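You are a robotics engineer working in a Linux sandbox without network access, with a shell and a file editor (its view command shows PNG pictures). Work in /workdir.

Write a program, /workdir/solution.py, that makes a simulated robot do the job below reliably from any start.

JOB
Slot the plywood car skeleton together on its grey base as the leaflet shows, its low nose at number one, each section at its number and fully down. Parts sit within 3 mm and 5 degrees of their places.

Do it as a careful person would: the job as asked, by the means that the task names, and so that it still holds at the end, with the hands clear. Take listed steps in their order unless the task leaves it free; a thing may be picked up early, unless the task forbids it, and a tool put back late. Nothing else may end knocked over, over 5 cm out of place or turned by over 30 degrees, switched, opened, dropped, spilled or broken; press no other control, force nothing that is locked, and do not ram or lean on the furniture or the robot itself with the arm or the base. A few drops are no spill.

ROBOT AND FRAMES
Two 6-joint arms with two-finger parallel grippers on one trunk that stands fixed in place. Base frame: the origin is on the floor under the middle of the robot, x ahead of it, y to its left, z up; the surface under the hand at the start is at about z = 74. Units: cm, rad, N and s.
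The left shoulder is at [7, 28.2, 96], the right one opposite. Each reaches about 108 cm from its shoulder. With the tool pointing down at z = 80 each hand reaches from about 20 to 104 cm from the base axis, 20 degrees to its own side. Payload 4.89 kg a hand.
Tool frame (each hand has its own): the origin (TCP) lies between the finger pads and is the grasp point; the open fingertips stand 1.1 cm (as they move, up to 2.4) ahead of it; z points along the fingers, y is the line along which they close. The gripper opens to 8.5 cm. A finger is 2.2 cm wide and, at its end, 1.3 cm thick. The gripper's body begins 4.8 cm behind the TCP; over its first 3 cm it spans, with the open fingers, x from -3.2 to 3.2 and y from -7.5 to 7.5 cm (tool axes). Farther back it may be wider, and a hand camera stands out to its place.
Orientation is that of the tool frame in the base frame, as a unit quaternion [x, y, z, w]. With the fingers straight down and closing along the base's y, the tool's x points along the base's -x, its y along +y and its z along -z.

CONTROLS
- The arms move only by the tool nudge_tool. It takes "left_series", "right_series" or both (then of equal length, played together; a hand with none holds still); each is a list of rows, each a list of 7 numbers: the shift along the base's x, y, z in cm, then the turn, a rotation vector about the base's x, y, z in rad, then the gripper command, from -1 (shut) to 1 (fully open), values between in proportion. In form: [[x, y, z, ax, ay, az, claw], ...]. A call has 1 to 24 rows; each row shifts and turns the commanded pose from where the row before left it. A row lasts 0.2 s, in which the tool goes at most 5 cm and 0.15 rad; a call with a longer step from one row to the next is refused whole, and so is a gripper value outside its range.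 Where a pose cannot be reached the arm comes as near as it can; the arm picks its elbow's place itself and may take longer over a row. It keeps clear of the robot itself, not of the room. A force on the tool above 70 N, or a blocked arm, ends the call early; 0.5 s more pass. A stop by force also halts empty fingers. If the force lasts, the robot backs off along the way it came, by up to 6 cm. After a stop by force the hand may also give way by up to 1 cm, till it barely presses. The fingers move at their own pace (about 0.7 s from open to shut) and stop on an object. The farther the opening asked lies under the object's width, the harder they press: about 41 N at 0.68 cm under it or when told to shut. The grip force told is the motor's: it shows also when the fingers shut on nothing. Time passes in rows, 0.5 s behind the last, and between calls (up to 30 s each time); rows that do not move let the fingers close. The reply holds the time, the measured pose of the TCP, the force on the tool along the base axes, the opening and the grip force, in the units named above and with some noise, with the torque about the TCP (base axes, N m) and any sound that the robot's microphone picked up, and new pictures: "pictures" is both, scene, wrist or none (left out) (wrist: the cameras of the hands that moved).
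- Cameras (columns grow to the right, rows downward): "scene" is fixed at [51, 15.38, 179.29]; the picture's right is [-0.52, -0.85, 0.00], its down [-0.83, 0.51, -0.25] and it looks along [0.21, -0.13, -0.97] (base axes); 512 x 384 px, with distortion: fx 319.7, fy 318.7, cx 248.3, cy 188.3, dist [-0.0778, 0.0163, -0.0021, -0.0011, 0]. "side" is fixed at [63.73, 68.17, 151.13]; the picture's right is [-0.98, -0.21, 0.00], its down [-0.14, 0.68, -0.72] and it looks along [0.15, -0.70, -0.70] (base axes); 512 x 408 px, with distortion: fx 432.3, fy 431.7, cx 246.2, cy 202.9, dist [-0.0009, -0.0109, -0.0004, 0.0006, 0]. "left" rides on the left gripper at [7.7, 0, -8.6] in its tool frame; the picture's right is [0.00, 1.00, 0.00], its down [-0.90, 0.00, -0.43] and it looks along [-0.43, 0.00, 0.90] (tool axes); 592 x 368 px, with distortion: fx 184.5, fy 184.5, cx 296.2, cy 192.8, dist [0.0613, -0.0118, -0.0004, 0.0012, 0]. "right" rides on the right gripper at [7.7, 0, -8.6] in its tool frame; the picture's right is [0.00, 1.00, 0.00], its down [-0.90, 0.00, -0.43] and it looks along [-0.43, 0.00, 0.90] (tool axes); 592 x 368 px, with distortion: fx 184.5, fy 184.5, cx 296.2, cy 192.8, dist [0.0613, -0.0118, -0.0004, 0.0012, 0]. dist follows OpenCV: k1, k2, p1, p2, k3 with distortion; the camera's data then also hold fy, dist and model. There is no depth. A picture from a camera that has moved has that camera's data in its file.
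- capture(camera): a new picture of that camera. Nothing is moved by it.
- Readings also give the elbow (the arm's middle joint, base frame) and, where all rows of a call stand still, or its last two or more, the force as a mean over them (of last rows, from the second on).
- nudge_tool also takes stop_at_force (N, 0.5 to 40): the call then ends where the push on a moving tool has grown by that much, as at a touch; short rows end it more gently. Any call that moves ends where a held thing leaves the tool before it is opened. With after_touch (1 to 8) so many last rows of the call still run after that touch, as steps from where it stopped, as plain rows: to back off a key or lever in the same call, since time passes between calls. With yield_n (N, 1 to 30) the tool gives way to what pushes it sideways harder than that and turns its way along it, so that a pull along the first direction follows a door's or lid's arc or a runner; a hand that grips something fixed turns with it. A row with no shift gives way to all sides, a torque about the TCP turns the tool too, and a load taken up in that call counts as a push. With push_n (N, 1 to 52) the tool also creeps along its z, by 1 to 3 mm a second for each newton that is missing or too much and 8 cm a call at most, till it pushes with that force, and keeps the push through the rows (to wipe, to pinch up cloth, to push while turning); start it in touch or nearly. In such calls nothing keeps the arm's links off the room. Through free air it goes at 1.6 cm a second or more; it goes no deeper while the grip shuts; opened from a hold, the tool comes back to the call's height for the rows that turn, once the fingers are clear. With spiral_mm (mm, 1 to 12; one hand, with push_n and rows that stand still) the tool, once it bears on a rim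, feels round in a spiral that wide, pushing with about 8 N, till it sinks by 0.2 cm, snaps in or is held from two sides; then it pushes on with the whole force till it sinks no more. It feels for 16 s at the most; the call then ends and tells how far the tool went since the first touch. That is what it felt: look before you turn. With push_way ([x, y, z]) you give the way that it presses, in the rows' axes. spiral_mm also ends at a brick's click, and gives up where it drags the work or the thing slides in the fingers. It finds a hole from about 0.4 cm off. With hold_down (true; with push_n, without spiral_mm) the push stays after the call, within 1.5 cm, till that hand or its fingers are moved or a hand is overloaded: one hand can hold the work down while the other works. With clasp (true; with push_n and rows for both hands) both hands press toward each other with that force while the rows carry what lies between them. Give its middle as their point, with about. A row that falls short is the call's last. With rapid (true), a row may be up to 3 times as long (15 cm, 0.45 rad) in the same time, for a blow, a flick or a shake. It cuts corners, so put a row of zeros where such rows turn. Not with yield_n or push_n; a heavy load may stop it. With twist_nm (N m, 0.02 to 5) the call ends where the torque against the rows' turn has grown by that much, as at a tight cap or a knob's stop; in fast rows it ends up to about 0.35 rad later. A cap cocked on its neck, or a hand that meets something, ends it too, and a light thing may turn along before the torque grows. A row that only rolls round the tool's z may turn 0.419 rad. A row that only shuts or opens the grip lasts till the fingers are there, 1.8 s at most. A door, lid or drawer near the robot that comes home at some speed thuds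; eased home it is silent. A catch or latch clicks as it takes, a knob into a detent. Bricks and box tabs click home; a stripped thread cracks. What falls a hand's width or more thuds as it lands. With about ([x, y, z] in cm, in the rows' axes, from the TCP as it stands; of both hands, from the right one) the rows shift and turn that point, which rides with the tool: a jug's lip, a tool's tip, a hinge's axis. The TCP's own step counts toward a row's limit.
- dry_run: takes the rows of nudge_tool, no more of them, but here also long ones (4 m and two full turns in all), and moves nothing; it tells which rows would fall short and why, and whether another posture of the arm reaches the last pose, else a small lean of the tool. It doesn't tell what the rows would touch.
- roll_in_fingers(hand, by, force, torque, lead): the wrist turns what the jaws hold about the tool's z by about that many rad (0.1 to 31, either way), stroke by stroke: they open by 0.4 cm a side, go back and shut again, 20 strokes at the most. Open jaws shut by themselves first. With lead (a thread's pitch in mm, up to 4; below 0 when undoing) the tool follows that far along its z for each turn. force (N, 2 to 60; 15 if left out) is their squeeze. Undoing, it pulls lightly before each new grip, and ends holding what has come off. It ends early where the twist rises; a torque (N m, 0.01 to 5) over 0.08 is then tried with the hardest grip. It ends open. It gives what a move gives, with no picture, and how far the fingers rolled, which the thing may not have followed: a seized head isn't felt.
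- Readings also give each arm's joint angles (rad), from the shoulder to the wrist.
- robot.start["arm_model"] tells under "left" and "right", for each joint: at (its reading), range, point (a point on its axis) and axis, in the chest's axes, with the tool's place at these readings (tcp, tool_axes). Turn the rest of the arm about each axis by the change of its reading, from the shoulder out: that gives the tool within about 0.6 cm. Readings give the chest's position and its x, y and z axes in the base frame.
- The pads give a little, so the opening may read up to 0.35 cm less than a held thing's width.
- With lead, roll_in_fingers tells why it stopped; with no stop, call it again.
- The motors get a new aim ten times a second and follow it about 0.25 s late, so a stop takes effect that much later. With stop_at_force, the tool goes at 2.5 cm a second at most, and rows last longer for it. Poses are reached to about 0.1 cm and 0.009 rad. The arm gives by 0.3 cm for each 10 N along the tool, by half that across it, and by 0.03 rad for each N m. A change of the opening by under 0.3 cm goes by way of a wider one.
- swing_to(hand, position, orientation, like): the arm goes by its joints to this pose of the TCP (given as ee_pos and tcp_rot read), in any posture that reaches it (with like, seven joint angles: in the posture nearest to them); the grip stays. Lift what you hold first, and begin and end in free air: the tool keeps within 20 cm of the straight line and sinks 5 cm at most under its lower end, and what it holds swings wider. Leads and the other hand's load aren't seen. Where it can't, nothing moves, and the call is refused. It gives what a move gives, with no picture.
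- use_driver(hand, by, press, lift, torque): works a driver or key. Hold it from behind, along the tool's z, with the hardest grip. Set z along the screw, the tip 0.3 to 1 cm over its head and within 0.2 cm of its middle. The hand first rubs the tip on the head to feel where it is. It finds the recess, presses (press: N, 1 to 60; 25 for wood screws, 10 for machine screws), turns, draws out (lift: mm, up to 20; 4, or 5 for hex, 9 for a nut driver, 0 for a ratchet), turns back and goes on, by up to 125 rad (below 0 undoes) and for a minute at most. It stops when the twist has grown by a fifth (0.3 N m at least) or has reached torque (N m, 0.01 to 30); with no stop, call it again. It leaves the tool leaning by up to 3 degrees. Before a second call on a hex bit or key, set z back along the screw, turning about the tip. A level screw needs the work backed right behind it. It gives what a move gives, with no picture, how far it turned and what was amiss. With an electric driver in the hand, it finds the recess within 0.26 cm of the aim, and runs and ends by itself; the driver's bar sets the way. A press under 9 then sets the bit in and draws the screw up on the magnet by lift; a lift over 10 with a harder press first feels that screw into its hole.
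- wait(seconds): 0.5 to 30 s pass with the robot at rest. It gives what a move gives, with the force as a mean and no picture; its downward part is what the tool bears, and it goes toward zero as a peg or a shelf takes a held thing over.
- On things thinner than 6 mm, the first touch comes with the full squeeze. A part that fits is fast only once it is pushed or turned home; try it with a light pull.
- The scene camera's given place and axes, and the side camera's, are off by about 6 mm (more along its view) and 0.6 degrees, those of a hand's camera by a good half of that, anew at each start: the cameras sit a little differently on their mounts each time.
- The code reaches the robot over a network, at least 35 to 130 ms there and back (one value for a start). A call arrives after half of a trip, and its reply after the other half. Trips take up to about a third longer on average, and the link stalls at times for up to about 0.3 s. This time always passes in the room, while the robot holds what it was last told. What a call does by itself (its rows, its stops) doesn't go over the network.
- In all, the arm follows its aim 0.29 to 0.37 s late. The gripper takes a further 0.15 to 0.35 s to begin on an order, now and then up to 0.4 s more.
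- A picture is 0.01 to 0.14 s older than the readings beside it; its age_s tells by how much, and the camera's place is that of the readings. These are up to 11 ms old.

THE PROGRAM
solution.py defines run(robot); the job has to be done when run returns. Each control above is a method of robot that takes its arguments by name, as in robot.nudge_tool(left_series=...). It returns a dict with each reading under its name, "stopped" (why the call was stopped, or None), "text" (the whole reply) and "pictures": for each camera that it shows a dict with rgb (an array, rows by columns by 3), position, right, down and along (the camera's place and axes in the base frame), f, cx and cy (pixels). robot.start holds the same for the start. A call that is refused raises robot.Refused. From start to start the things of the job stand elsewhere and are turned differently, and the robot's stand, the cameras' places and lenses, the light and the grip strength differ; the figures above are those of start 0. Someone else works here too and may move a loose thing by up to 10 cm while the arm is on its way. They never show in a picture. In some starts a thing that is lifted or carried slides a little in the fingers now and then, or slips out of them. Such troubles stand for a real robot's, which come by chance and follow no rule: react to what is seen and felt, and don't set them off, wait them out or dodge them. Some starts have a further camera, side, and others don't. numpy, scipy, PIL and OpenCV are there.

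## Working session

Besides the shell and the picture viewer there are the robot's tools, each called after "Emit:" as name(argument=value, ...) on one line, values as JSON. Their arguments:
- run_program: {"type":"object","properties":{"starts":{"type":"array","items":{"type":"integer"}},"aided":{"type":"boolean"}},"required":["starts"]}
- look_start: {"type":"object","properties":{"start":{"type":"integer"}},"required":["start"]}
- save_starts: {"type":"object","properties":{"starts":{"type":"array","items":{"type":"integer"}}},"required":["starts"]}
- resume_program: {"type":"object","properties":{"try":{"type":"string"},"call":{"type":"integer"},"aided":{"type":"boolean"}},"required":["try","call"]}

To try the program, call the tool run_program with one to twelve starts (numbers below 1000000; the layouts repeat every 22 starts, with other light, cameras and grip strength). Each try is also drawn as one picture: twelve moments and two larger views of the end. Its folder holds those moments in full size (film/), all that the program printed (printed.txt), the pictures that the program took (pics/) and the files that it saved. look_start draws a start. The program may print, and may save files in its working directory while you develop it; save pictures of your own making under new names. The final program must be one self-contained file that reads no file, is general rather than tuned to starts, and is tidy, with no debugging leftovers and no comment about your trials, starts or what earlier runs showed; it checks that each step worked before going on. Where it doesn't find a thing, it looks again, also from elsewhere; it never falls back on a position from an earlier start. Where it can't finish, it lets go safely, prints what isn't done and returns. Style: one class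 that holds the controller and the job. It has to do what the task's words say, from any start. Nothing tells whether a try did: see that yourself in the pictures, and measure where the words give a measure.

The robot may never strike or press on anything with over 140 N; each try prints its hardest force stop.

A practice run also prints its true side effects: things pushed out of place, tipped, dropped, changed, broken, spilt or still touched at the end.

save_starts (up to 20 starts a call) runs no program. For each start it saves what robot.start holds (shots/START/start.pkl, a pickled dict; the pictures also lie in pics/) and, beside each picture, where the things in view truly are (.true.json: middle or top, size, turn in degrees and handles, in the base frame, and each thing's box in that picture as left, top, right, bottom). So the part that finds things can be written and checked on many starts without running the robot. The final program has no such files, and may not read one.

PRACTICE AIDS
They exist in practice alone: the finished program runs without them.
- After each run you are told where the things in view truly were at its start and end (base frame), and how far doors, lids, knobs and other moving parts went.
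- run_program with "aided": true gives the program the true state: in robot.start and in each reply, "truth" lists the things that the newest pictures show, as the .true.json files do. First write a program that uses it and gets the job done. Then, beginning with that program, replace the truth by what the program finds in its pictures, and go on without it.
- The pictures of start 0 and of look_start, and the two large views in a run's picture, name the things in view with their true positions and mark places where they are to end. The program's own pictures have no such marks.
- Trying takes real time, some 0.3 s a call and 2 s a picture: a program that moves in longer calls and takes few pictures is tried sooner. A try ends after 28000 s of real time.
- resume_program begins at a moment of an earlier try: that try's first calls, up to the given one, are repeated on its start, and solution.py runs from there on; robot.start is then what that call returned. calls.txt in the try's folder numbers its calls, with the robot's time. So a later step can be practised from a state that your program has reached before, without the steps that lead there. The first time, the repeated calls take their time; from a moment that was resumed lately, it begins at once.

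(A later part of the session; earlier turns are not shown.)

```bash
cd /workdir; cat src/h_job.py
```

```text
# ------------------------------------------------------------------- the job

SAFE_LEVEL, HEADROOM = 13.8, 2.0
MOST_SETBACKS, MOST_STEPS = 12, 100
STILL = np.zeros(6)

# A lookout is the place of a hand's camera in the kit frame, with the tool's yaw and pitch.
BASE_LOOKOUTS = {hand: [((-2, 26 * side, 22), -90 * side, 40), ((-3, 11 * side, 24), -90 * side, 0), ((-8, 6 * side, 22), 0, 0),
                        ((-4, -5 * side, 23), 90 * side, 0), ((-22, 0, 18), 0, 40)] for hand, side in SIDE.items()}
CAR_LOOKOUTS = [lookout for side in (1, -1) for lookout in (
    ((-20, 9 * side, 20), 0, 35), ((6, 10 * side, 27), 0, 0), ((19, 19 * side, 23), -130 * side, 0))]
RACK_LOOKOUTS = [((7, 42, 22), -90, 15), ((-6, 29, 26), 0, 10)]
WHEEL_LOOKOUTS = [((-4, 0, 23), 0, 40), ((-8, -28, 30), 0, 5), ((6, -26, 28), 0, 20), ((8, -48, 28), 90, 20)]
SPARE_LOOKOUTS = RACK_LOOKOUTS + [((18, 22, 28), 0, 10), ((18, -8, 28), 0, 10)]
# The yaw, elevation and pitch from which a lost plate is looked for, at first and after that.
BEARINGS = ([(-105, 55, 30), (-55, 50, 35), (0, 85, 0), (0, 48, 37), (55, 50, 35), (105, 55, 30)],
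            [(-150, 68, 0), (-80, 38, 45), (80, 38, 45), (150, 68, 0)])


class SkeletonBuilder:
    """Drives both arms and builds the car. A step that goes wrong raises RuntimeError and is tried anew."""

    def __init__(self, robot):
        self.robot, self.readings = robot, robot.start
        chest = np.array(robot.start["chest position"])
        self.arms = {hand: arm_geometry(robot.start["arm_model"][hand], chest) for hand in HANDS}
        self.gapes, self.loads = dict.fromkeys(HANDS, FULL_OPENING), dict.fromkeys(HANDS)
        self.kit, self.mounts = shift(75, 0, BASE_TOP), {}
        self.profiles = [make_profile("the far side profile", 1), make_profile("the near side profile", -1)]
        self.sections = [make_section(number) for number in range(1, len(SECTIONS) + 1)]
        self.pockets = [SimpleNamespace(name=f"the {'far' if x > CAR_X else 'near'} {'front' if y > 0 else 'rear'} wheel",
                                        seat=shift(x, y, RADIUS) @ LENGTHWISE, placed=False, setbacks=[])
                        for x, y in POCKETS]
        self.loose_wheels, self.tried_grips, self.in_doubt, self.stuck = [], [], False, False

    # moving

    def pose(self, hand):
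        pose = shift(*self.readings[hand + "_ee_pos"])
        pose[:3, :3] = Rotation.from_quat(self.readings[hand + "_tcp_rot"]).as_matrix()
        return pose

    def opening(self, hand):
        return self.readings[hand + "_opening"]

    def holder(self):
        """The hand that holds something, if any."""
        return next((hand for hand in HANDS if self.loads[hand]), None)

    def shut_on_nothing(self, hand):
        return self.opening(hand) < self.gapes[hand] + 0.2

    def check_loads(self):
        for hand, load in self.loads.items():
            if load and self.shut_on_nothing(hand):
                load.pose, self.loads[hand] = self.pose(hand) @ load.held, None
                self.set_fingers(hand, self.gapes[hand] + 2 * SQUEEZE)
                raise RuntimeError("it slipped out of the fingers")

    def play(self, hand, steps, **guard):
        """Runs steps (a shift and a turn each) and tells whether they ended at a touch."""
        claw = 2 * self.gapes[hand] / FULL_OPENING - 1
        rows = [np.append(np.round(step, 4), claw).tolist() for step in steps]
        for start in range(0, len(rows), 24):
            self.readings = self.robot.nudge_tool(**{hand + "_series": rows[start:start + 24]}, **guard)
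            stopped = self.readings["stopped"]
            if stopped and "as much as was asked" not in stopped:
                self.readings = self.robot.wait(seconds=1.5)
                self.check_loads()
                raise RuntimeError(stopped)
            self.check_loads()
            if stopped:
                return True
        return False

    def follow(self, hand, poses, **guard):
        """Takes a hand through poses, and tells whether that ended at a touch."""
        return any(self.play(hand, steps_through([self.pose(hand)] + poses[start:start + 22]) + [STILL], **guard)
                   for start in range(0, len(poses), 22))

    def slide(self, hand, way, pace=1.0, **guard):
        """Shifts a hand without turning it, and tells whether that ended at a touch."""
        count = int(norm(way) / pace) + 1
        return self.play(hand, [np.append(np.divide(way, count), np.zeros(3))] * count, **guard)

    def set_fingers(self, hand, gape):
        if gape != self.gapes[hand]:
            self.gapes[hand] = np.clip(gape, 0.0, FULL_OPENING)
            self.play(hand, [STILL])

    def raised(self, hand, pose, headroom=HEADROOM):
        """The pose lifted until an empty hand clears everything on the table, and a loaded one what lies under it."""
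        arm, load = self.arms[hand], self.loads[hand]
        for _ in range(2):
            if load:
                cloud = np.r_[arm_cloud(arm, pose, self.opening(hand)), outline_cloud(load, pose @ load.held)]
                lift = headroom + max(overlap(solid, cloud) for solid in self.surroundings(load))
            else:
                cloud = arm_cloud(arm, pose, self.gapes[hand])
                lift = self.kit[2, 3] + SAFE_LEVEL - np.min(cloud[:, 2] - cloud[:, 3])
            pose = within_reach(arm, shift(z=max(lift, 0.0)) @ pose)
        return pose

    def travel(self, hand, target, gape=FULL_OPENING):
        """Takes an empty hand up, and over everything on the table to a pose at or above the target."""
        arm, start = self.arms[hand], self.pose(hand)
        top = self.raised(hand, start)
        way = climb(arm, start, start[2, 3], top[2, 3])
        if gape != self.gapes[hand]:
            if top[2, 3] > start[2, 3] + 0.5:
                self.follow(hand, way)
            way, self.gapes[hand] = [], gape
        way += [self.raised(hand, pose) for pose in between(arm, top, self.raised(hand, target), 4.5, 0.14)]
        self.follow(hand, way)

    def haul(self, hand, goal, least=HEADROOM):
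        """Carries a load gently to its goal or over it, no higher than it must; after a touch it goes on higher up."""
        for headroom in (least, least + 5):
            arm, start, held = self.arms[hand], self.pose(hand), self.loads[hand].held
            here, there = (inv(self.kit) @ (start @ held, goal))[:, 1, 3]
            course = dogleg(arm, start, held, goal, self.kit[:3, 1], max(here - max(there, RACK_FRONT), 0))
            needed = maximum_filter1d([self.raised(hand, pose, headroom)[2, 3] for pose in course], 9)
            heights = np.minimum(np.maximum.accumulate(needed), np.maximum.accumulate(needed[::-1])[::-1])
            course, heights = course[:-1:2] + course[-1:], [start[2, 3], *heights[:-1:2], heights[-1]]
            way = [step for leg in zip(course, heights, heights[1:]) for step in climb(arm, *leg)]
            if not self.follow(hand, way, stop_at_force=5):
                return
            self.in_doubt = True
            touched = np.argmin(norm(way - self.pose(hand), axis=(1, 2)))
            self.follow(hand, [way[max(touched - 1, 0)]])
        raise RuntimeError("it met something on its way")

    def park(self, hand):
        if norm(self.pose(hand) - parked(hand)) > 1.0 and not self.loads[hand]:
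            self.travel(hand, parked(hand))

    def make_room(self, hand, poses):
        """Parks the other hand unless it is well clear of the poses on its own side."""
        ends = (0, 0, 0), (0, 0, -24)
        idle = np.max(SIDE[hand] * carry(self.pose(OTHER[hand]), ends)[:, 1])
        if min(np.min(SIDE[hand] * carry(pose, ends)[:, 1]) for pose in poses) < idle + 13:
            self.park(OTHER[hand])

    def settle(self, hand, target, point, tolerance=0.07):
        """Brings the hand to a pose nearby, minding most where a point of the tool frame ends."""
        for _ in range(3):
            if norm(rotvec(target @ inv(self.pose(hand)))) < 0.011:
                break
            self.follow(hand, between(self.arms[hand], self.pose(hand), target, 1.0, 0.05))
        for _ in range(4):
            miss = carry(target, point) - carry(self.pose(hand), point)
            if norm(miss[:2]) < tolerance and abs(miss[2]) < 0.2 + tolerance or self.slide(hand, miss, stop_at_force=5):
                break

    def lower(self, hand, target, point, stride=8.0, pace=0.5, way=UP):
        """Goes down to a pose in stages, the last against a way, until it is there or touches; returns the height left."""
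        def miss(pose):
            return carry(pose, point) - carry(self.pose(hand), point)

        for left in [*np.arange(STANDOFF, -miss(target)[2] - 0.8, stride)[::-1], 0.0, 0.0]:
            stage = within_reach(self.arms[hand], shift(*left * UP + min(left, STANDOFF) * (way - UP)) @ target)
            if self.slide(hand, miss(stage), pace, stop_at_force=5) or miss(target)[2] > -0.3:
                break
            if left == STANDOFF and not self.loads[hand]:
                self.settle(hand, stage, point, 0.17)
        return -miss(target)[2]

    def feel_down(self, hand, goal, height):
        """Eases a load down to a height over its goal, giving way to what it meets; returns the height left."""
        point, way = self.loads[hand].held[:3, 3], np.zeros(3)
        for _ in range(18):
            left = carry(self.pose(hand), point)[2] - goal[2, 3] - height
            if left < 0.06:
                break
            way[2] = -min(0.3, left)
            self.play(hand, [np.append(way, np.zeros(3)), STILL, STILL])
            force = np.array(self.readings[hand + "_mean force"])
            torque = 100 * np.array(self.readings[hand + "_ft_torque"]) - np.cross(self.pose(hand)[:3, :3] @ point, force)
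            tipping = torque @ goal[:3, 1]
            way = np.clip(0.04 * np.sign(force) * np.maximum(np.abs(force) - 0.4, 0), -0.12, 0.12)
            if force[2] > 10:
                break
            if abs(tipping) > 27:
                self.slide(hand, way * (1, 1, 0) + 0.1 * np.sign(tipping) * goal[:3, 0] + 0.3 * UP)
                way = np.zeros(3)
        return carry(self.pose(hand), point)[2] - goal[2, 3] - height

    def shut_on(self, hand, thing, target, hold):
        """Shuts the fingers at a target; if they close on about the hold's width, the thing becomes the hand's load."""
        self.set_fingers(hand, hold.width - SQUEEZE)
        if not self.shut_on_nothing(hand) and self.opening(hand) < hold.gape - 0.35:
            thing.held = shift(*(inv(self.pose(hand)) @ target)[:3, 3] * (1, 0, 1)) @ inv(hold.grip)
            self.loads[hand] = thing
        return self.loads[hand] is thing

    def lift(self, hand, target, hold):
        """Lifts what was gripped at a target till it hangs square between the pads, or lowers it again; tells which."""
        for _ in range(3):
            if self.slide(hand, STANDOFF * UP, 0.5, stop_at_force=15):
                break
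            if self.opening(hand) < hold.width + 0.2:
                return True
        self.lower(hand, target, (0, 0, 0))
        return False

    def grasp(self, hand, thing, target, hold, way=UP):
        """Lowers the open fingers over a thing, shuts them on it and lifts it a little."""
        thing.origin = thing.pose
        if self.lower(hand, target, (0, 0, fingertips(hold.width)), way=way) > 0.4:
            trouble = "the fingers met something on their way down"
        elif not self.shut_on(hand, thing, target, hold):
            trouble = "the fingers did not close on it"
        elif not self.lift(hand, target, hold):
            trouble = "it did not come free"
        else:
            return
        self.release(hand, hold.gape, STANDOFF * way)
        raise RuntimeError(trouble)

    def release(self, hand, gape, way):
        self.loads[hand] = None
        self.set_fingers(hand, gape)
        self.slide(hand, way, 1.5)

    def put_back(self):
        """Sets what a hand still holds down where it came from."""
        if hand := self.holder():
            load = self.loads[hand]
            target, point = load.origin @ inv(load.held), load.held[:3, 3]
            self.park(OTHER[hand])
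            self.haul(hand, load.origin)
            self.settle(hand, self.raised(hand, target), point)
            self.lower(hand, target, point)
            self.release(hand, self.opening(hand) + LETTING_GO, STANDOFF * way_out(target))

    # looking

    def look(self, camera):
        picture = self.robot.capture(camera=camera)["pictures"][camera]
        view = make_view(camera, picture, self.opening(camera) if camera in HANDS else None)
        view.pose = view.pose @ self.mounts.get(camera, np.eye(4))
        return view

    def look_from(self, hand, lookouts):
        views = []
        for lookout in lookouts:
            self.park(OTHER[hand])
            self.travel(hand, self.kit @ tool_pose(*lookout))
            views.append(self.look(hand))
        return views

    def look_around(self, lookouts):
        """Views from the lookouts, each taken by the hand that reaches it best."""
        def viewer(lookout):
            return max(HANDS, key=lambda hand: posture(self.arms[hand], self.kit @ tool_pose(*lookout))[0])

        hands = sorted(HANDS, key=lambda hand: -norm(self.pose(hand) - parked(hand)))
        return [view for hand in hands for view in self.look_from(hand, [each for each in lookouts if viewer(each) == hand])]

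    def resting(self, without=None):
        return [plate for plate in self.profiles + self.sections if plate.resting and plate is not without]

    def screened(self, views, without=None):
        """The views, knowing what the plates at rest cover in them."""
        return [veiled(view, self.resting(without)) for view in views]

    def solids(self, without=None):
        seated = [self.kit @ pocket.seat for pocket in self.pockets if pocket.placed]
        return fixtures(self.kit) + self.resting(without) + [wheel_solid(wheel) for wheel in seated]

    def surroundings(self, without=None):
        return self.solids(without) + [wheel_solid(wheel) for wheel in self.loose_wheels]

    def find_base(self):
        """Finds the base, and with its help how each camera truly sits; returns the views taken."""
        def overviews():
            yield self.look("scene")
            for each in HANDS:
                yield from self.look_from(each, [((-15, 10 * SIDE[each], 45), 0, 0)])

        for hand in HANDS:
            self.park(hand)
        for overview in overviews():
            score, kit = match_base(overview, self.kit, 45, range(0, 360, 5), 0.6)
            if score > 0.6:
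                break
        else:
            raise RuntimeError("the base was not found")
        self.kit = kit
        left = self.look_from("left", BASE_LOOKOUTS["left"][::-1] + RACK_LOOKOUTS)
        right = self.look_from("right", BASE_LOOKOUTS["right"] + WHEEL_LOOKOUTS)
        rough = match_base(left[2], self.kit, 4, range(-4, 5), 0.2)[1]
< truncated lines 295-341 >
...      views = []
        for bearings, enough in zip(BEARINGS, (0.72, 0.62)):
            views += self.look_around([(carry(turn("z", yaw) @ turn("y", rise), (-31, 0, 0)) + spot, yaw, pitch)
                                       for yaw, rise, pitch in bearings])
            self.follow_base(views)
            if self.check_plate(plate, views):
                return
            score, pose = locate_plate(self.screened(views), self.kit, plate, self.resting())
            if score > enough:
                plate.pose, plate.resting = pose, True
                return
        raise RuntimeError("it was not found")

    def check_plate(self, plate, views):
        """Tells whether a plate shows at its place in the car, fully down."""
        goal = self.kit @ plate.seats[0]
        plate.placed = plate.resting = sits_at(self.screened(views, plate), plate, goal)
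        plate.pose = goal if plate.placed else plate.pose
        return plate.placed

    def survey(self):
        views = self.find_base()
        holders = [[shift(x, 0, BOARD) @ turn("z", yaw) for yaw in (90, -90)] for x in PROFILE_LINES]
        holders += [[shift(x, y, BOARD) @ LENGTHWISE for x, y in SECTION_HOLDERS]] * len(self.sections)
        matches = [(*match_crest(views if plate.colour is None else views[5:7], plate, self.kit @ places), plate)
                   for plate, places in zip(self.profiles + self.sections, holders)]
        for score, pose, plate in sorted(matches, key=first, reverse=True):
            plate.pose, plate.home = pose, inv(self.kit) @ pose
            plate.resting = score > 0.18 and all(norm((pose - other.pose)[:3, 3]) > 2.0 for other in self.resting(plate))
        self.find_wheels(views)

    def inspect(self):
        """Checks what has been built so far, and finds the wheels that are still loose."""
        wheels_in = all(pocket.placed for pocket in self.pockets)
        views = self.look_around(CAR_LOOKOUTS + ([] if wheels_in else WHEEL_LOOKOUTS[1:]))
        self.follow_base(views)
        for profile in self.profiles:
            if profile.placed and not self.sections[0].placed:
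                self.check_plate(profile, views)
        if self.find_wheels(views) < len(self.pockets):
            self.find_wheels(views + self.look_around(SPARE_LOOKOUTS + (WHEEL_LOOKOUTS[1:] if wheels_in else [])))
        self.in_doubt = False

    # plates

    def take_plate(self, plate, goals):
        """Grips a plate and lifts it; returns the goal that suits the grip, or None."""
        plan = plan_plate(self.arms, self.surroundings(plate), plate, goals, self.tried_grips)
        plate.resting = False
        if plan is None:
            raise RuntimeError("the fingers cannot get at it")
        hand, pick = plan.hand, plate.pose @ plan.pick
        standoff = shift(*STANDOFF * way_out(pick))
        self.tried_grips.append(pick)
        self.make_room(hand, [pick, parked(OTHER[hand]) if plan.goal is None else plan.goal @ plan.grip])
        self.travel(hand, standoff @ pick, plan.gape)
        if plate.pose[2, 2] > 0.99:
            pose, shares = fit_standing([self.look(hand)], plate, plate.pose)
            if shares[0] < 0.5:
                raise RuntimeError("it was not where it had been")
            plate.pose, pick = pose, pose @ plan.pick
        self.settle(hand, self.raised(hand, standoff @ pick), (0, 0, fingertips(plan.width)), 0.4)
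        self.grasp(hand, plate, pick, plan, way_out(pick))
        return plan.goal

    def hand_over(self, plate, goals):
        """Passes a plate to the other hand, which takes it so that it can be set in; returns the goal for that."""
        giver = self.holder()
        taker = OTHER[giver]
        plan = plan_handover(self.arms, self.surroundings(plate), plate, goals, giver, self.opening(giver))
        if plan is None:
            raise RuntimeError("it cannot be set in as it is held")
        self.park(taker)
        self.haul(giver, plan.pose)
        self.travel(taker, plan.pose @ plan.grip @ shift(z=-PASSING_STANDOFF), plan.gape)
        pose = self.pose(giver) @ plate.held
        for advance, slack in ((0.0, 1.5), (4.0, 0.6)):
            pose, shares = fit_plate([self.look(hand) for hand in HANDS], plate, pose, slack)
            target = pose @ plan.grip
            self.settle(taker, target @ shift(z=-4.0), (0, 0, fingertips(plan.width)), 0.2)
            if shares.max() < 0.45 or self.slide(taker, advance * target[:3, 2], 0.5, stop_at_force=5):
                break
        else:
            if self.shut_on(taker, plate, target, plan):
                self.release(giver, self.opening(giver) + LETTING_GO, -PASSING_STANDOFF * self.pose(giver)[:3, 2])
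                self.park(giver)
                plate.origin = self.kit @ plate.home
                return plan.goal
        self.release(taker, plan.gape, -PASSING_STANDOFF * self.pose(taker)[:3, 2])
        raise RuntimeError("the other hand could not take it")

    def clear_way(self, plate):
        """Moves the waiting section that is nearest to a plate into one of the side profiles' empty holders."""
        rim, self.stuck = carry(plate.pose, plate.points), False
        distance, section = min([(cdist(rim, carry(each.pose, each.points)).min(), each) for each in self.sections
                                 if not (each.placed or each.moved or each is plate)], key=first, default=(FAR, None))
        if distance < 7:
            section.moved, section.resting = True, False
            self.find_plate(section)
            spares = [self.kit @ shift(x, y, BOARD) @ turn("z", yaw) for x, y in PROFILE_HOLDERS for yaw in (90, -90)]
            spares = [spare for spare in spares if room_cost([outline_cloud(section, spare)], self.resting(), 0.5) == 0]
            goal = self.take_plate(section, spares)
            section.origin = self.hand_over(section, spares) if goal is None else goal
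            section.home = inv(self.kit) @ section.origin
            self.put_back()
            section.pose, section.resting, plate.resting = section.origin, True, False

    def watch_plate(self, hand, plate, searches):
        """Measures with the other hand's camera how a plate sits in a hand."""
        view = self.look(OTHER[hand])
        for search in searches:
            pose, shares = fit_facing(view, plate, self.pose(hand) @ plate.held, search)
            if shares[0] > 0.45:
                plate.held = inv(self.pose(hand)) @ pose
                return
        raise RuntimeError("it could not be seen in the hand")

    def insert(self, plate, goal):
        """Carries a plate over its goal, eases it down into its forks or slots and lets go of it."""
        hand, seat = self.holder(), inv(self.kit) @ goal
        x, y, z = seat[:3, 3]
        if plate.colour is None:
            aside = min(SIDE[hand] * inv(plate.held)[0, 3], 0.0)
            lookout, mouth = ((x - 27, SIDE[hand] * aside, 20), 0, 50), FORK_HEIGHT
        else:
            lookout = (x, y - 28 * SIDE[hand], 20), 90 * SIDE[hand], 50
            mouth = np.interp(y - 0.55 * np.sign(y + 1), self.profiles[0].xs, self.profiles[0].tops) - z
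        self.haul(hand, goal, HEADROOM + 2 * bool(plate.setbacks))
        self.travel(OTHER[hand], self.kit @ tool_pose(*lookout))
        if self.in_doubt:
            self.follow_base([self.look(OTHER[hand])])
        goal = self.kit @ seat
        entry = shift(z=mouth + 0.5) @ goal
        self.watch_plate(hand, plate, (2.0, 4.0))
        self.settle(hand, self.raised(hand, goal @ inv(plate.held)), plate.held[:3, 3], 0.4)
        if self.lower(hand, entry @ inv(plate.held), plate.held[:3, 3]) > 0.4:
            raise RuntimeError("it met something on its way down")
        self.watch_plate(hand, plate, (0.8,))
        self.settle(hand, entry @ inv(plate.held), plate.held[:3, 3])
        if plate.colour is None:
            if self.feel_down(hand, goal, 1.2) > 0.2:
                raise RuntimeError("it did not pass the stops")
            plate.held = inv(self.pose(hand)) @ shift(z=carry(self.pose(hand), plate.held[:3, 3])[2] - goal[2, 3]) @ goal
        for _ in range(3):
            left = self.lower(hand, goal @ inv(plate.held), plate.held[:3, 3], 3.0, 0.4)
            if left < 0.2 or plate.colour is None or self.feel_down(hand, goal, max(left - 1.0, 0.0)) > 0.3:
                break
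        if left > 1.8:
            raise RuntimeError("it did not go down")
        plate.pose = goal
        self.release(hand, PLY_GAPE, 3.0 * UP)

    def place_plate(self, plate):
        hand, goals = self.holder(), list(self.kit @ plate.seats)
        if hand:
            goal = plan_insertion(self.arms[hand], self.surroundings(plate), plate, goals, inv(plate.held))[1]
        else:
            goal = self.take_plate(plate, goals)
        self.insert(plate, self.hand_over(plate, goals) if goal is None else goal)
        if not self.check_plate(plate, [self.look(hand) for hand in HANDS]):
            raise RuntimeError("it does not sit in its place")

    # wheels

    def sight_wheel(self, hand, wheel, slack):
        pose, share = fit_wheel(self.screened([self.look(hand)]), wheel, slack, 0.03, 0.01)
        if share < 0.5:
            raise RuntimeError("it was not where it had been")
        return pose

    def take_wheel(self, seats):
        leaflet, *solids = self.solids()
        plan = (plan_wheel(self.arms, [leaflet] + solids, self.loose_wheels, seats, self.tried_grips)
                or plan_wheel(self.arms, solids, self.loose_wheels, seats, self.tried_grips))
        if plan is None:
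            raise RuntimeError("no wheel was found within reach")
        hand, grip, hub = plan.hand, plan.grip, inv(plan.grip)[:3, 3]
        self.tried_grips.append(plan.frame @ grip)
        self.make_room(hand, [frame @ grip for frame in (plan.frame, *seats)])
        self.travel(hand, plan.frame @ grip, plan.gape)
        wheel = self.sight_wheel(hand, plan.frame, 1.0)
        self.settle(hand, self.raised(hand, wheel @ grip), hub, 0.6)
        if self.slide(hand, carry(shift(z=5) @ wheel @ grip, hub) - carry(self.pose(hand), hub), 0.5, stop_at_force=5):
            raise RuntimeError("the fingers met something on their way down")
        wheel = self.sight_wheel(hand, wheel, 0.6)
        self.settle(hand, shift(z=5) @ wheel @ grip, hub, 0.25)
        self.grasp(hand, SimpleNamespace(pose=wheel, points=WHEEL_RIM), wheel @ grip, plan)
        self.loose_wheels = [other for other in self.loose_wheels if other is not plan.wheel]

    def watch_wheel(self, hand, slack):
        """Measures with its own camera how a wheel sits in a hand."""
        guess = self.pose(hand) @ self.loads[hand].held
        wheel, share = fit_wheel(self.screened([self.look(hand)]), guess, slack, slack, 0.01)
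        if share > 0.7:
            self.loads[hand].held = inv(self.pose(hand)) @ wheel

    def place_wheel(self, pocket):
        """Carries a wheel round the car to a pocket, or to the relay if it cannot be set in as it is held."""
        seat = self.kit @ pocket.seat
        seats = seat, self.kit @ RELAY
        if self.holder():
            self.watch_wheel(self.holder(), 1.5)
        else:
            self.take_wheel(seats)
        hand = self.holder()
        wheel = self.loads[hand]
        goal = plan_seating(self.arms[hand], self.surroundings(), seats, inv(wheel.held))[1]
        if goal is None:
            raise RuntimeError("it cannot be set in as it is held")
        here = self.pose(hand) @ wheel.held
        beside = carry(inv(self.kit), here[:3, 3])[1] - CROSSING_Y
        if beside > 0 and (abs(goal[0, 3] - here[0, 3]) > 4 or norm(rotvec(goal @ inv(here))) > 0.4):
            self.haul(hand, shift(*-beside * self.kit[:3, 1]) @ here)
        self.haul(hand, goal)
        self.settle(hand, self.raised(hand, goal @ inv(wheel.held)), wheel.held[:3, 3], 0.3)
        if self.lower(hand, shift(z=1.2) @ goal @ inv(wheel.held), wheel.held[:3, 3], 12.0) > 0.4:
            raise RuntimeError("it met something on its way down")
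        self.watch_wheel(hand, 0.6)
        self.settle(hand, shift(z=1.2) @ goal @ inv(wheel.held), wheel.held[:3, 3], 0.1)
        if self.feel_down(hand, goal, 0.0) > 0.25:
            raise RuntimeError("it did not go down")
        self.release(hand, WHEEL_RELEASE, 4.0 * UP)
        pocket.placed = is_seated(self.sight_wheel(hand, goal, 0.6), seat)
        if not pocket.placed:
            raise RuntimeError("it does not sit in its pocket")

    # the whole

    def attempt(self, step, *arguments):
        """Runs a step; returns what went wrong in it, or None."""
        try:
            step(*arguments)
        except (RuntimeError, np.linalg.LinAlgError, self.robot.Refused) as setback:
            self.in_doubt = True
            return str(setback)

    def persist(self, step, *arguments):
        """Runs a step until it works, a few times at the most, and tells whether it did."""
        return any(self.attempt(step, *arguments) is None for _ in range(3))

    def advance(self, stage, part):
        """Does the next thing that a part needs. The car is looked over after a setback, and between the stages."""
        load = self.loads.get(self.holder())
        if load and (len(part.setbacks) % 3 == 0 or stage is self.sections and load is not part):
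            self.put_back()
        elif not load and stage is not self.pockets and not part.resting:
            self.find_plate(part)
        elif not load and self.in_doubt:
            self.inspect()
        elif not load and self.stuck and stage is self.sections:
            self.clear_way(part)
        else:
            place = self.place_wheel if stage is self.pockets else self.place_plate
            place(part)
            self.in_doubt, self.stuck = all(each.placed for each in stage), False

    def unfinished(self):
        """The parts that are not in place, each with its stage, in the leaflet's order."""
        return [(stage, part) for stage in (self.profiles, self.pockets, self.sections) for part in stage if not part.placed]

    def assemble(self):
        for _ in range(MOST_STEPS):
            if not self.unfinished():
                return
            stage, part = self.unfinished()[0]
            if setback := self.attempt(self.advance, stage, part):
                self.stuck = setback in part.setbacks
                part.setbacks.append(setback)
                if len(part.setbacks) == MOST_SETBACKS:
                    return

    def build(self):
        if self.persist(self.survey):
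            self.assemble()
        else:
            print("The base was not found.")
        self.persist(self.put_back)
        for hand in HANDS:
            self.persist(self.park, hand)
        for _, part in self.unfinished():
            print(f"Not done: {part.name} is not in place.", *(f"Last try: {last}." for last in part.setbacks[-1:]))


def run(robot):
    SkeletonBuilder(robot).build()
```

```bash
cd /workdir; sed -n 292,345p src/h_job.py; cat src/c_kit.py
```

```text
        left = self.look_from("left", BASE_LOOKOUTS["left"][::-1] + RACK_LOOKOUTS)
        right = self.look_from("right", BASE_LOOKOUTS["right"] + WHEEL_LOOKOUTS)
        rough = match_base(left[2], self.kit, 4, range(-4, 5), 0.2)[1]
        kit, mounts, shares = calibrate(left[:5] + right[:5], rough)
        if np.median(shares) < 0.6:
            raise RuntimeError("the base could not be measured")
        self.kit, self.mounts = kit, mounts
        return [altered(view, pose=view.pose @ mounts[view.camera]) for view in left + right]

    def follow_base(self, views):
        """Measures the base anew, since its board slides on the table when it is pushed."""
        views = self.screened(views)
        kit, sure = fit_base(views, self.kit)
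        if not sure:
            matches = [match_base(view, self.kit, 12, range(-30, 31, 3), 0.3) for view in views]
            kit, sure = fit_base(views, max(matches, key=first)[1])
        if sure:
            for plate in self.resting():
                plate.pose = kit @ inv(self.kit) @ plate.pose
            self.kit = kit

    def find_wheels(self, views):
        """Finds the seated and the loose wheels; returns how many are accounted for.

        A wheel that was seen seated counts as gone only if its pocket looks empty and a loose one too many shows.
        """
        views, emptied = self.screened(views), []
        for pocket in self.pockets:
            pose, share = fit_wheel(views, self.kit @ pocket.seat, 0.6, 0.3, 0.02)
            if share > 0.43 and is_seated(pose, self.kit @ pocket.seat):
                pocket.placed = True
            elif pocket.placed:
                emptied.append((share, pocket))
        seated = [self.kit @ pocket.seat for pocket in self.pockets if pocket.placed]
        guesses = self.loose_wheels + spot_wheels(views, self.kit) + [hub for view in views for hub in spot_hubs(view, self.kit)]
        wheels = []
        for pose, share in sorted((fit_wheel(views, guess, 1.0, 0.5, 0.08) for guess in guesses), key=lambda fit: -fit[1]):
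            fresh = all(norm((pose - other)[:3, 3]) > 1.2 for other in seated + wheels)
            if share > 0.52 and fresh and could_rest(inv(self.kit) @ pose):
                wheels.append(pose @ turn("y", np.degrees(np.arctan2(pose[2, 0], pose[2, 2]))))
        for _, pocket in sorted(emptied, key=first)[:max(len(seated + wheels) - len(self.pockets), 0)]:
            pocket.placed = False
        empty = sum(not pocket.placed for pocket in self.pockets)
        self.loose_wheels = wheels[:empty]
        return len(self.pockets) - empty + len(self.loose_wheels)

    def find_plate(self, plate):
        """Looks from all round for a plate that is not where it was thought to be."""
        spot = np.clip(carry(inv(self.kit), plate.pose[:3, 3]), (-5, -25, 0), (24, 33, 0))
        views = []
        for bearings, enough in zip(BEARINGS, (0.72, 0.62)):
            views += self.look_around([(carry(turn("z", yaw) @ turn("y", rise), (-31, 0, 0)) + spot, yaw, pitch)
                                       for yaw, rise, pitch in bearings])
            self.follow_base(views)


# ------------------------------------------------------------------- the kit

TOLERANCE = 0.28
BASE_TOP = 76.0
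TABLE, BOARD, TABLE_EDGE = -2.0, -1.2, -17.0
WORKSPACE = np.array([(-15.0, -42.0), (41.0, 53.0)])
BASE_HALF = (9.08, 18.18)
BOARD_CORNERS = np.array([(-10.15, -31.0), (24.35, 38.0)])
STATIONS = 12.6 - 4.2 * np.arange(7)
NUMBER_X, NUMBER_RADIUS = -7.89, 0.96
NUMBER_COLOURS = np.array([(235, 80, 75), (245, 160, 95), (245, 235, 100), (105, 190, 100),
                           (80, 120, 215), (160, 90, 180), (70, 70, 70)], float)
CAR_X, FORK_HEIGHT = 1.0, 2.6
POCKETS = [(CAR_X + x, y) for x in (6.4, -6.4) for y in (10.5, -10.5)]
WHEEL_HOLDERS = [(x, -26.0) for x in (-5.0, 3.0, 11.0, 19.0)]
PROFILE_LINES = (15.1, 20.6)
PROFILE_HOLDERS = list(product(PROFILE_LINES, (11.0, -11.0)))
SECTION_HOLDERS = [(-7.0 + 4.7 * k, 29.0) for k in range(7)]
RACK_FRONT = 21.0
LENGTHWISE = turn("z", 90)
GREY, WOOD = np.array([128.0, 128.0, 130.0]), np.array([215.0, 182.0, 135.0])


def base_outline(eye):
    """The rims of the coloured numbers, and the sides of the plate that stand out against the board."""
    rim = circle(16)
    edges = [edge_points((NUMBER_X, y, 0.03) + NUMBER_RADIUS * rim, np.cross(UP, rim), rim, chroma(GREY - colour))
             for y, colour in zip(STATIONS, NUMBER_COLOURS[:6])]
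    for axis, sign in product((0, 1), (1, -1)):
        if sign * eye[axis] < BASE_HALF[axis]:
            out, along = sign * np.eye(3)[axis], np.eye(3)[1 - axis]
            steps = np.arange(-15.0, 15.1) if axis == 0 else np.r_[-6:-3.4:0.5, 0:2.1:0.5, 5.5:6.6:0.5]
            points = BASE_HALF[axis] * out + steps[:, None] * along - 0.06 * UP
            edges.append(edge_points(points, along, out, chroma(WOOD - GREY)))
    return np.concatenate(edges)


def match_base(view, around, radius, yaws, grain):
    """The best match of the plate's drawing in a view seen from above: its score and frame."""
    def tints(colours):
        logs = np.log(colours + 20)
        return (chroma(logs) + 0.08 * logs).astype(np.float32)

    xs, ys = np.arange(-10, 11.5, grain), np.arange(-20.5, 20.6, grain)
    x, y, _ = lattice(xs, ys).transpose(2, 0, 1)
    drawing = np.where(((np.abs(x) < BASE_HALF[0]) & (np.abs(y) < BASE_HALF[1]))[..., None], GREY, WOOD)
    for station, colour in zip(STATIONS, NUMBER_COLOURS):
        drawing[np.hypot(x - NUMBER_X, y - station) < NUMBER_RADIUS] = colour
    area = lattice(np.arange(xs[0] - radius, xs[-1] + radius, grain), np.arange(ys[0] - radius, ys[-1] + radius, grain))
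    matches = []
    for yaw in yaws:
        frame = around @ turn("z", yaw)
        colours, shown = look_up(view, carry(frame, area))
        picture = tints(np.where(shown[..., None], colours, (WOOD + GREY) / 2))
        scores = cv2.matchTemplate(picture, tints(drawing), cv2.TM_CCOEFF_NORMED)
        i, j = np.unravel_index(scores.argmax(), scores.shape)
        matches.append((scores[i, j], frame @ shift(i * grain - radius, j * grain - radius)))
    return max(matches, key=first)


def calibrate(views, kit):
    """The base's frame and the true seat of each hand's camera on its mount, from their views of the base."""
    def frame(params):
        return kit @ shift(*params[:3]) @ twist(params[3] * UP)

    def mount(params, camera):
        return nudged(params[4 + 6 * HANDS.index(camera):])

    spread = [2.0, 2.0, 1.0, 0.1] + [0.4, 0.4, 0.7, 0.007, 0.007, 0.007] * len(HANDS)
    params, shares = fit_edges(
        views, base_outline, lambda params, view: inv(view.pose @ mount(params, view.camera)) @ frame(params),
        spread, (2.5, 1.8, 1.2, 0.8, 0.5, 0.3, 0.2, 0.2))
    return frame(params), {camera: mount(params, camera) for camera in HANDS}, shares


def fit_base(views, guess):
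    """The base's frame after it has slid a little, and whether the views bear that out."""
    kit, shares = fit_pose(views, base_outline, guess, (1.0, 1.0, 0, 0, 0, 0.03), (1.2, 0.8, 0.5, 0.3, 0.2, 0.2))
    return kit, mean_of_best(shares, 2) > 0.62
```

```bash
cd /workdir; cat src/a_geo.py src/b_see.py
```

```text
"""Slots the plywood car skeleton together on its grey base.

Poses are 4 x 4 matrices, lengths are in cm. The kit frame has its origin in the
middle of the grey plate's top, x away from the numbers, y toward number one.
A plate's frame is at the middle of its foot, x along it, y through it, z up.
A wheel's frame is at its centre, y along its axle.
"""
from functools import lru_cache
from itertools import product
from operator import itemgetter
from types import SimpleNamespace

import cv2
import numpy as np
from scipy.ndimage import find_objects, gaussian_filter, label, maximum_filter1d
from scipy.spatial.distance import cdist
from scipy.spatial.transform import Rotation

inv = np.linalg.inv
norm = np.linalg.norm
first = itemgetter(0)


# ------------------------------------------------------------------ geometry

def shift(x=0.0, y=0.0, z=0.0):
    pose = np.eye(4)
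    pose[:3, 3] = x, y, z
    return pose


def twist(rotvec):
    pose = np.eye(4)
    pose[:3, :3] = cv2.Rodrigues(np.asarray(rotvec, float))[0]
    return pose


def turn(axis, degrees):
    return twist(np.radians(degrees) * np.eye(3)["xyz".index(axis)])


def frame_at(origin, *axes):
    pose = shift(*origin)
    pose[:3, :3] = Rotation.from_matrix(np.transpose(axes)).as_matrix()
    return pose


def rotvec(pose):
    return Rotation.from_matrix(pose[:3, :3]).as_rotvec()


def carry(pose, points):
    """The points of a frame, in the frame that the pose is given in."""
    return np.asarray(points, float) @ pose[:3, :3].T + pose[:3, 3]


def unit(vectors):
    return vectors / np.maximum(norm(vectors, axis=-1, keepdims=True), 1e-9)


def spun(pose, vector):
    """The pose turned about its own origin by a rotation vector in base axes."""
    result = twist(vector) @ pose
    result[:3, 3] = pose[:3, 3]
    return result


def altered(record, **changes):
    return SimpleNamespace(**{**vars(record), **changes})


DOWN = turn("y", 180)
UP = np.array([0.0, 0.0, 1.0])
HANDS = ("left", "right")
OTHER = {"left": "right", "right": "left"}
SIDE = {"left": 1, "right": -1}


# ---------------------------------------------------------------- the robot

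FULL_OPENING = 8.5
CAMERA_PLACE = np.array([7.7, 0.0, -8.6])
CAMERA_SLANT = 25.5
ARM_RADIUS = 7.0


def arm_geometry(model, chest):
    """The few lengths that decide what an arm reaches."""
    points, axes = np.array(model["point"]), np.array(model["axis"])
    across = axes[1]
    forward = (points[6] - points[5]) @ axes[5]
    wrist = points[5] + forward * axes[5]
    links = [points[3] - points[1], points[4] - points[3]]
    tool = np.array(model["tcp"]) - wrist
    return SimpleNamespace(
        shoulder=points[0] + chest, offset=(wrist - points[0]) @ across,
        length=sum(norm(link - (link @ across) * across) for link in links),
        wrist=abs(forward), tool=norm(tool), roll=model["range"][6][1],
        branch=np.sign(forward * np.cross(across, tool) @ axes[5]))


def posture(arm, pose):
    """How much reach is to spare at a pose (below 0: none), the last joint's turn, and the wrist's three joints."""
    ahead = pose[:3, 2]
    wrist = pose[:3, 3] - arm.tool * ahead - arm.shoulder
    radius = max(np.hypot(wrist[0], wrist[1]), 30.0)
    heading = np.arctan2(wrist[1], wrist[0]) - np.arcsin(arm.offset / radius)
    nx, ny = -np.sin(heading), np.cos(heading)
    link = arm.branch * np.array([ny * ahead[2], -nx * ahead[2], nx * ahead[1] - ny * ahead[0]])
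    bend = norm(link)
    link /= max(bend, 1e-9)
    roll = np.arctan2(link @ pose[:3, 1], -link @ pose[:3, 0])
    joints = wrist, wrist - arm.wrist * link, wrist - arm.wrist * link - arm.offset * np.array([nx, ny, 0.0])
    span = norm(joints[2])
    spare = min(arm.length - span, span - 25.0, 40 * (bend - 0.3), 40 * (arm.roll - 0.12 - abs(roll)))
    return spare, roll, joints


def split_turn(pose):
    """A tool pose as a lean (rotation vector) after a turn about the vertical."""
    axis = np.cross(-UP, pose[:3, 2])
    lean = unit(axis) * np.arctan2(norm(axis), -pose[2, 2])
    upright = twist(-lean) @ pose
    return lean, np.arctan2(-upright[1, 0], -upright[0, 0])


def between(arm, start, end, step=3.0, angle=0.1):
    """Poses along a straight line, turning the way round that the last joint allows."""
    (lean0, yaw0), (lean1, yaw1) = split_turn(start), split_turn(end)
    roll = posture(arm, start)[1] - posture(arm, end)[1]
    yaw = roll + (yaw1 - yaw0 - roll + np.pi) % (2 * np.pi) - np.pi
    way = end[:3, 3] - start[:3, 3]
    count = int(max(norm(way) / step, (abs(yaw) + norm(lean1 - lean0)) / angle)) + 1
    return [shift(*(start[:3, 3] + t * way)) @ twist(lean0 + t * (lean1 - lean0))
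            @ twist((yaw0 + t * yaw) * UP) @ DOWN for t in np.arange(1, count + 1) / count]


def steps_through(poses):
    """Steps (a shift and a turn each) that lead from pose to pose, each short enough for a row."""
    steps = []
    for start, end in zip(poses, poses[1:]):
        step = np.append(end[:3, 3] - start[:3, 3], rotvec(end @ inv(start)))
        count = int(max(norm(step[:3]) / 4.95, norm(step[3:]) / 0.148)) + 1
        steps += [step / count] * count
    return steps


def climb(arm, pose, start, end):
    """Poses over or under a pose that lead from one height to another, as straight as the arm's reach allows."""
    heights = np.linspace(end, start, int(abs(end - start) / 2.5) + 1, endpoint=False)[::-1]
    return [within_reach(arm, shift(z=height - pose[2, 3]) @ pose) for height in heights]


def dogleg(arm, start, held, goal, along, sidestep):
    """Tool poses that take a load to its goal: it is turned and taken across a direction first, then along it.

    As it begins to turn, it moves against that direction by the sidestep.
    """
    end, way = goal @ inv(held), []
    for count, pose in enumerate([start] + between(arm, start, end, 1.0, 0.05)):
        behind = along * (along @ ((start - pose) @ held)[:3, 3] - min(count, sidestep))
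        way.append(shift(*behind) @ pose)
    way += [shift(*left) @ end for left in np.linspace(behind, 0, int(norm(behind)) + 2)[1:]]
    rolls, limit = np.unwrap([posture(arm, pose)[1] for pose in way]), arm.roll - 0.2
    return [spun(pose, excess * UP) for pose, excess in zip(way, rolls - np.clip(rolls, -limit, limit))][:-1] + [end]


def fingertips(opening):
    """How far the fingertips stand ahead of the TCP."""
    return np.sqrt(5.72 ** 2 - (opening / 2 - 0.55) ** 2) - 3.3


def tool_pose(camera, yaw, pitch):
    """The tool pose that puts the hand's camera at a place, the fingers raised by pitch."""
    return shift(*camera) @ turn("z", yaw) @ turn("y", -pitch) @ DOWN @ shift(*-CAMERA_PLACE)


def gripper_boxes(opening):
    """The hand as boxes in the tool frame, each as two opposite corners; the first ten are the fingers."""
    tip, pad = fingertips(opening), opening / 2
    knuckle = np.interp(opening, (2.0, 5.0), (-0.3, -2.2))
    finger = [((-1.1, pad, tip - 3.8), (1.1, pad + 0.7, tip)),
              ((-1.1, pad + 0.7, tip - 3.8), (1.1, pad + 1.3, tip - 0.6)),
              ((-1.5, pad + 0.7, -4.8), (1.5, pad + 3.65, knuckle)),
              ((-2.0, pad + 0.7, -4.8), (2.0, pad + 3.65, knuckle - 1.5)),
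              ((-2.0, 5.7, -7.7), (2.0, 7.5, -3.6))]
    body = [((-2.0, -5.7, -7.7), (2.0, 5.7, -4.8)), ((-5.0, -1.5, -13.0), (-2.7, 1.5, -7.2)),
            ((-4.2, -4.5, -17.0), (4.2, 4.5, -7.7)), ((5.4, -2.6, -12.0), (10.2, 2.6, -7.0)),
            ((-5.5, -5.5, -29.0), (5.5, 5.5, -17.0))]
    return np.concatenate([finger, np.multiply(finger, (1, -1, 1)), body])


@lru_cache
def gripper_points(opening):
    """Points that outline the hand, and the extra room that each should have."""
    points, room = [], []
    for index, box in enumerate(gripper_boxes(opening)):
        spacing, sides, extra = (0.45, 2, 0.0) if index < 10 else (1.6, 1, 0.5)
        grid = np.array(list(product(*(np.linspace(a, b, int(abs(b - a) / spacing) + 2) for a, b in box.T))))
        points.append(grid[np.isclose(grid[:, None], box).any(1).sum(1) >= sides])
        room += [extra] * len(points[-1])
    return np.concatenate(points), np.array(room)


def hand_cloud(pose, opening):
    """The hand at a pose as a cloud of balls: rows of a centre and a radius."""
    points, room = gripper_points(round(opening, 1))
    return np.c_[carry(pose, points), room]


def arm_cloud(arm, pose, opening):
    """The hand with its wrist and half of its forearm, as a cloud of balls."""
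    outer, middle, inner = posture(arm, pose)[2]
    bulge = np.sqrt(max(arm.length ** 2 - inner @ inner, 0.0)) * unit(np.cross(np.cross(inner, UP), inner))
    links = np.linspace([outer, middle, inner], [middle, inner, (3 * inner + bulge) / 4], 5).reshape(-1, 3)
    return np.r_[hand_cloud(pose, opening), np.c_[arm.shoulder + links, np.full(len(links), ARM_RADIUS)]]


def outline_cloud(thing, pose):
    return np.c_[carry(pose, thing.points), np.zeros(len(thing.points))]


def within_reach(arm, pose):
    """The pose, drawn toward the shoulder as far as the arm's reach demands."""
    inward = unit((arm.shoulder - pose[:3, 3]) * (1, 1, 0))
    drawn = (shift(*way * inward) @ pose for way in np.arange(0, 30, 0.1))
    return next((near for near in drawn if norm(posture(arm, near)[2][-1]) <= arm.length - 0.1), pose)


# ------------------------------------------------------------------ pictures

FAR = 1000.0


def make_view(camera, picture, opening=None):
    """A picture with its camera; for a hand's camera the fingers are masked out."""
    pose = frame_at(picture["position"], picture["right"], picture["down"], picture["along"])
    view = SimpleNamespace(
        camera=camera, pose=pose, image=picture["rgb"].astype(np.float32),
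        focal=np.array([picture["f"], picture.get("fy", picture["f"])]),
        centre=np.array([picture["cx"], picture["cy"]]), dist=picture.get("dist", np.zeros(5)))
    free = np.zeros(view.image.shape[:2], np.uint8)
    free[2:-2, 2:-2] = 1
    if opening is not None:
        lens = shift(*CAMERA_PLACE) @ turn("y", -CAMERA_SLANT) @ turn("z", 90)
        for box in gripper_boxes(opening)[:11]:
            corners = carry(inv(lens), list(product(*box.T)))
            cv2.fillConvexPoly(free, cv2.convexHull(pixels(view, corners).astype(np.int32)), 0)
        free = cv2.erode(free, np.ones((9, 9), np.uint8))
    view.free, view.depth = free.astype(np.float32), np.full(free.shape, FAR, np.float32)
    return view


def pixels(view, points):
    """Where points given in the camera's frame show in its picture."""
    flat = points[..., :2] / np.maximum(points[..., 2:], 0.45 * norm(points[..., :2], axis=-1, keepdims=True) + 1e-6)
    x, y = flat[..., 0], flat[..., 1]
    k1, k2, p1, p2, k3 = view.dist
    r2 = x * x + y * y
    gain = 1 + r2 * (k1 + r2 * (k2 + r2 * k3))
    bent = np.stack([x * gain + 2 * p1 * x * y + p2 * (r2 + 2 * x * x),
                     y * gain + 2 * p2 * x * y + p1 * (r2 + 2 * y * y)], -1)
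    return bent * view.focal + view.centre


def pixel_rays(view):
    """For each pixel, the direction in which it looks, in base axes."""
    places = (np.dstack(np.indices(view.free.shape)[::-1]) - view.centre) / view.focal
    flat = cv2.undistortPoints(places.reshape(-1, 1, 2), np.eye(3), np.array(view.dist, float))
    return unit(np.dstack([flat.reshape(places.shape), np.ones(view.free.shape)])) @ view.pose[:3, :3].T


def sample(image, places, border=cv2.BORDER_CONSTANT):
    """The image's values at pixel places, which may come in any shape."""
    flat = places.reshape(-1, 2).astype(np.float32)
    table = np.resize(flat, (len(flat) // 1024 + 1, 1024, 2))
    values = cv2.remap(image, table, None, cv2.INTER_LINEAR, borderMode=border)
    return values.reshape((-1,) + image.shape[2:])[:len(flat)].reshape(places.shape[:-1] + image.shape[2:])


def in_sight(view, places, ranges):
    """Whether nothing known covers what lies at these pixel places and ranges."""
    return (sample(view.free, places) > 0.9) & (sample(view.depth, places) > ranges - 0.6)


def look_up(view, points):
    """The colours that a view shows at places in the base frame, and whether it shows them."""
    local = carry(inv(view.pose), points)
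    places = pixels(view, local)
    return sample(view.image, places), in_sight(view, places, norm(local, axis=-1))


def depth_map(view, points, spread):
    """For each pixel, the range of the nearest of the points that show within a square around it."""
    local = carry(inv(view.pose), np.reshape(points, (-1, 3)))
    columns, rows = np.round(pixels(view, local)).astype(int).T + 1
    depth = np.full(np.add(view.free.shape, 2), FAR, np.float32)
    np.minimum.at(depth, (rows.clip(0, depth.shape[0] - 1), columns.clip(0, depth.shape[1] - 1)), norm(local, axis=1))
    return cv2.erode(depth[1:-1, 1:-1], np.ones((spread, spread)))


def veiled(view, plates):
    """The view with the plates standing in the way of what lies behind them."""
    faces = [carry(plate.pose, plate.face) for plate in plates] + [np.zeros((0, 3))]
    return altered(view, depth=depth_map(view, np.concatenate(faces), 5))


def lattice(xs, ys, z=0.0):
    return np.stack(np.meshgrid(xs, ys, [z], indexing="ij"), -1)[:, :, 0].astype(float)


def circle(count):
    angles = np.arange(count) * 2 * np.pi / count
    return np.stack([np.cos(angles), np.sin(angles), 0 * angles], -1)


def chroma(colours):
    return colours - np.mean(colours, axis=-1, keepdims=True)


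def edge_points(points, along, outward, step=(0, 0, 0)):
    """Points of an outline with its direction, its outside and the colour step met going out.

    A step of zero stands for any change of colour.
    """
    return np.stack(np.broadcast_arrays(points, along, outward, unit(np.asarray(step, float))), 1)


def find_edges(view, seen_as, edges, reach):
    """Looks across each point of an outline for the edge; seen_as is its frame in the camera's."""
    points, along, outward, step = edges.transpose(1, 0, 2)
    local = carry(seen_as, points)
    places = pixels(view, local)
    normals = unit(pixels(view, carry(seen_as, points + 0.01 * along)) - places)[:, ::-1] * (1, -1)
    outside = pixels(view, carry(seen_as, points + 0.01 * outward)) - places
    normals *= np.sign(np.sum(normals * outside, 1, keepdims=True))
    span = np.maximum(reach * view.focal[0] / np.maximum(local[:, 2:], 1.0), 1.5)
    offsets = np.arange(-np.ceil(span.max()) - 1, np.ceil(span.max()) + 1.1, 0.5)
    line = places[:, None] + normals[:, None] * offsets[:, None]
    rise = sample(view.image, line + normals[:, None]) - sample(view.image, line - normals[:, None])
    strength = np.where(step.any(1)[:, None], np.einsum("nsc,nc->ns", rise, step), norm(rise, axis=2))
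    peak = (strength >= np.roll(strength, 1, 1)) & (strength >= np.roll(strength, -1, 1))
    rank = peak * strength * (np.abs(offsets) <= span) * (1 - 0.4 * (offsets / span) ** 2)
    best, rows = np.clip(rank.argmax(1), 2, len(offsets) - 3), np.arange(len(points))
    before, top, after = (strength[rows, best + k] for k in (-2, 0, 2))
    offset = offsets[best] + np.clip(0.5 * (after - before) / np.maximum(2 * top - before - after, 1e-3), -0.5, 0.5)
    shown = (in_sight(view, line, norm(local, axis=1, keepdims=True)) | (np.abs(offsets) > span + 1)).all(1)
    light = np.clip(sample(view.image, places).mean(1) / 100, 0.4, 1.0)
    weight = shown * np.clip((rank[rows, best] / light - 4) / 16, 0, 1)
    return SimpleNamespace(points=points, places=places + normals * offset[:, None], normals=normals,
                           weight=weight, shown=shown, span=span[:, 0])


def fit_edges(views, outline, placing, spread, reaches):
    """Fits parameters so that an outline lies on the edges in the views.

    placing(params, view) is the outline's frame in that camera's, outline(eye) gives the
    edges seen from a place in that frame, spread is how far each parameter may be off.
    Returns the parameters and, for each view, the share of the shown outline that fits.
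    """
    params, spread = np.zeros(len(spread)), np.asarray(spread, float)
    for reach in reaches:
        frames = [placing(params, view) for view in views]
        found = [find_edges(view, frame, outline(inv(frame)[:3, 3]), reach) for view, frame in zip(views, frames)]

        def misses(values):
            return [np.sum((pixels(view, carry(placing(values, view), edge.points)) - edge.places) * edge.normals, 1)
                    for view, edge in zip(views, found)]

        weight = np.concatenate([edge.weight for edge in found])
        scale = np.concatenate([0.25 * edge.span for edge in found])
        miss = np.concatenate(misses(params))
        slopes = np.transpose([np.concatenate(misses(params + change)) - miss
                               for change in 0.01 * np.diag(spread)]) / 0.01
        change = np.zeros(len(spread))
        for loose in (4, 2, 1.5, 1, 1, 1):
            trust = weight / (1 + ((miss + slopes @ change) / (loose * scale)) ** 2) ** 2
            change = -np.linalg.solve((slopes.T * trust) @ slopes + np.eye(len(spread)),
                                      (slopes.T * trust) @ miss + params / spread)
        params = params + change * spread
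    shares = [np.sum((edge.weight > 0.3) & (np.abs(miss) < 0.7)) / max(edge.shown.sum(), 0.3 * len(miss), 1)
              for edge, miss in zip(found, misses(params))]
    return params, np.array(shares)


def mean_of_best(shares, count):
    return np.sort(shares)[-count:].mean()


def nudged(values):
    """The pose made of three shifts and a rotation vector."""
    return shift(*values[:3]) @ twist(values[3:6])


def fit_pose(views, outline, guess, spread, reaches, height=0.0):
    """The pose near a guess that fits an outline to the views, and the share of it that fits in each.

    spread is how far the guess may be off along and about its own axes, taken at a height over its origin.
    """
    free = np.eye(6)[np.flatnonzero(spread)]

    def pose(params):
        return guess @ shift(z=height) @ nudged(params @ free) @ shift(z=-height)

    params, shares = fit_edges(views, outline, lambda params, view: inv(view.pose) @ pose(params), free @ spread, reaches)
    return pose(params), shares
```

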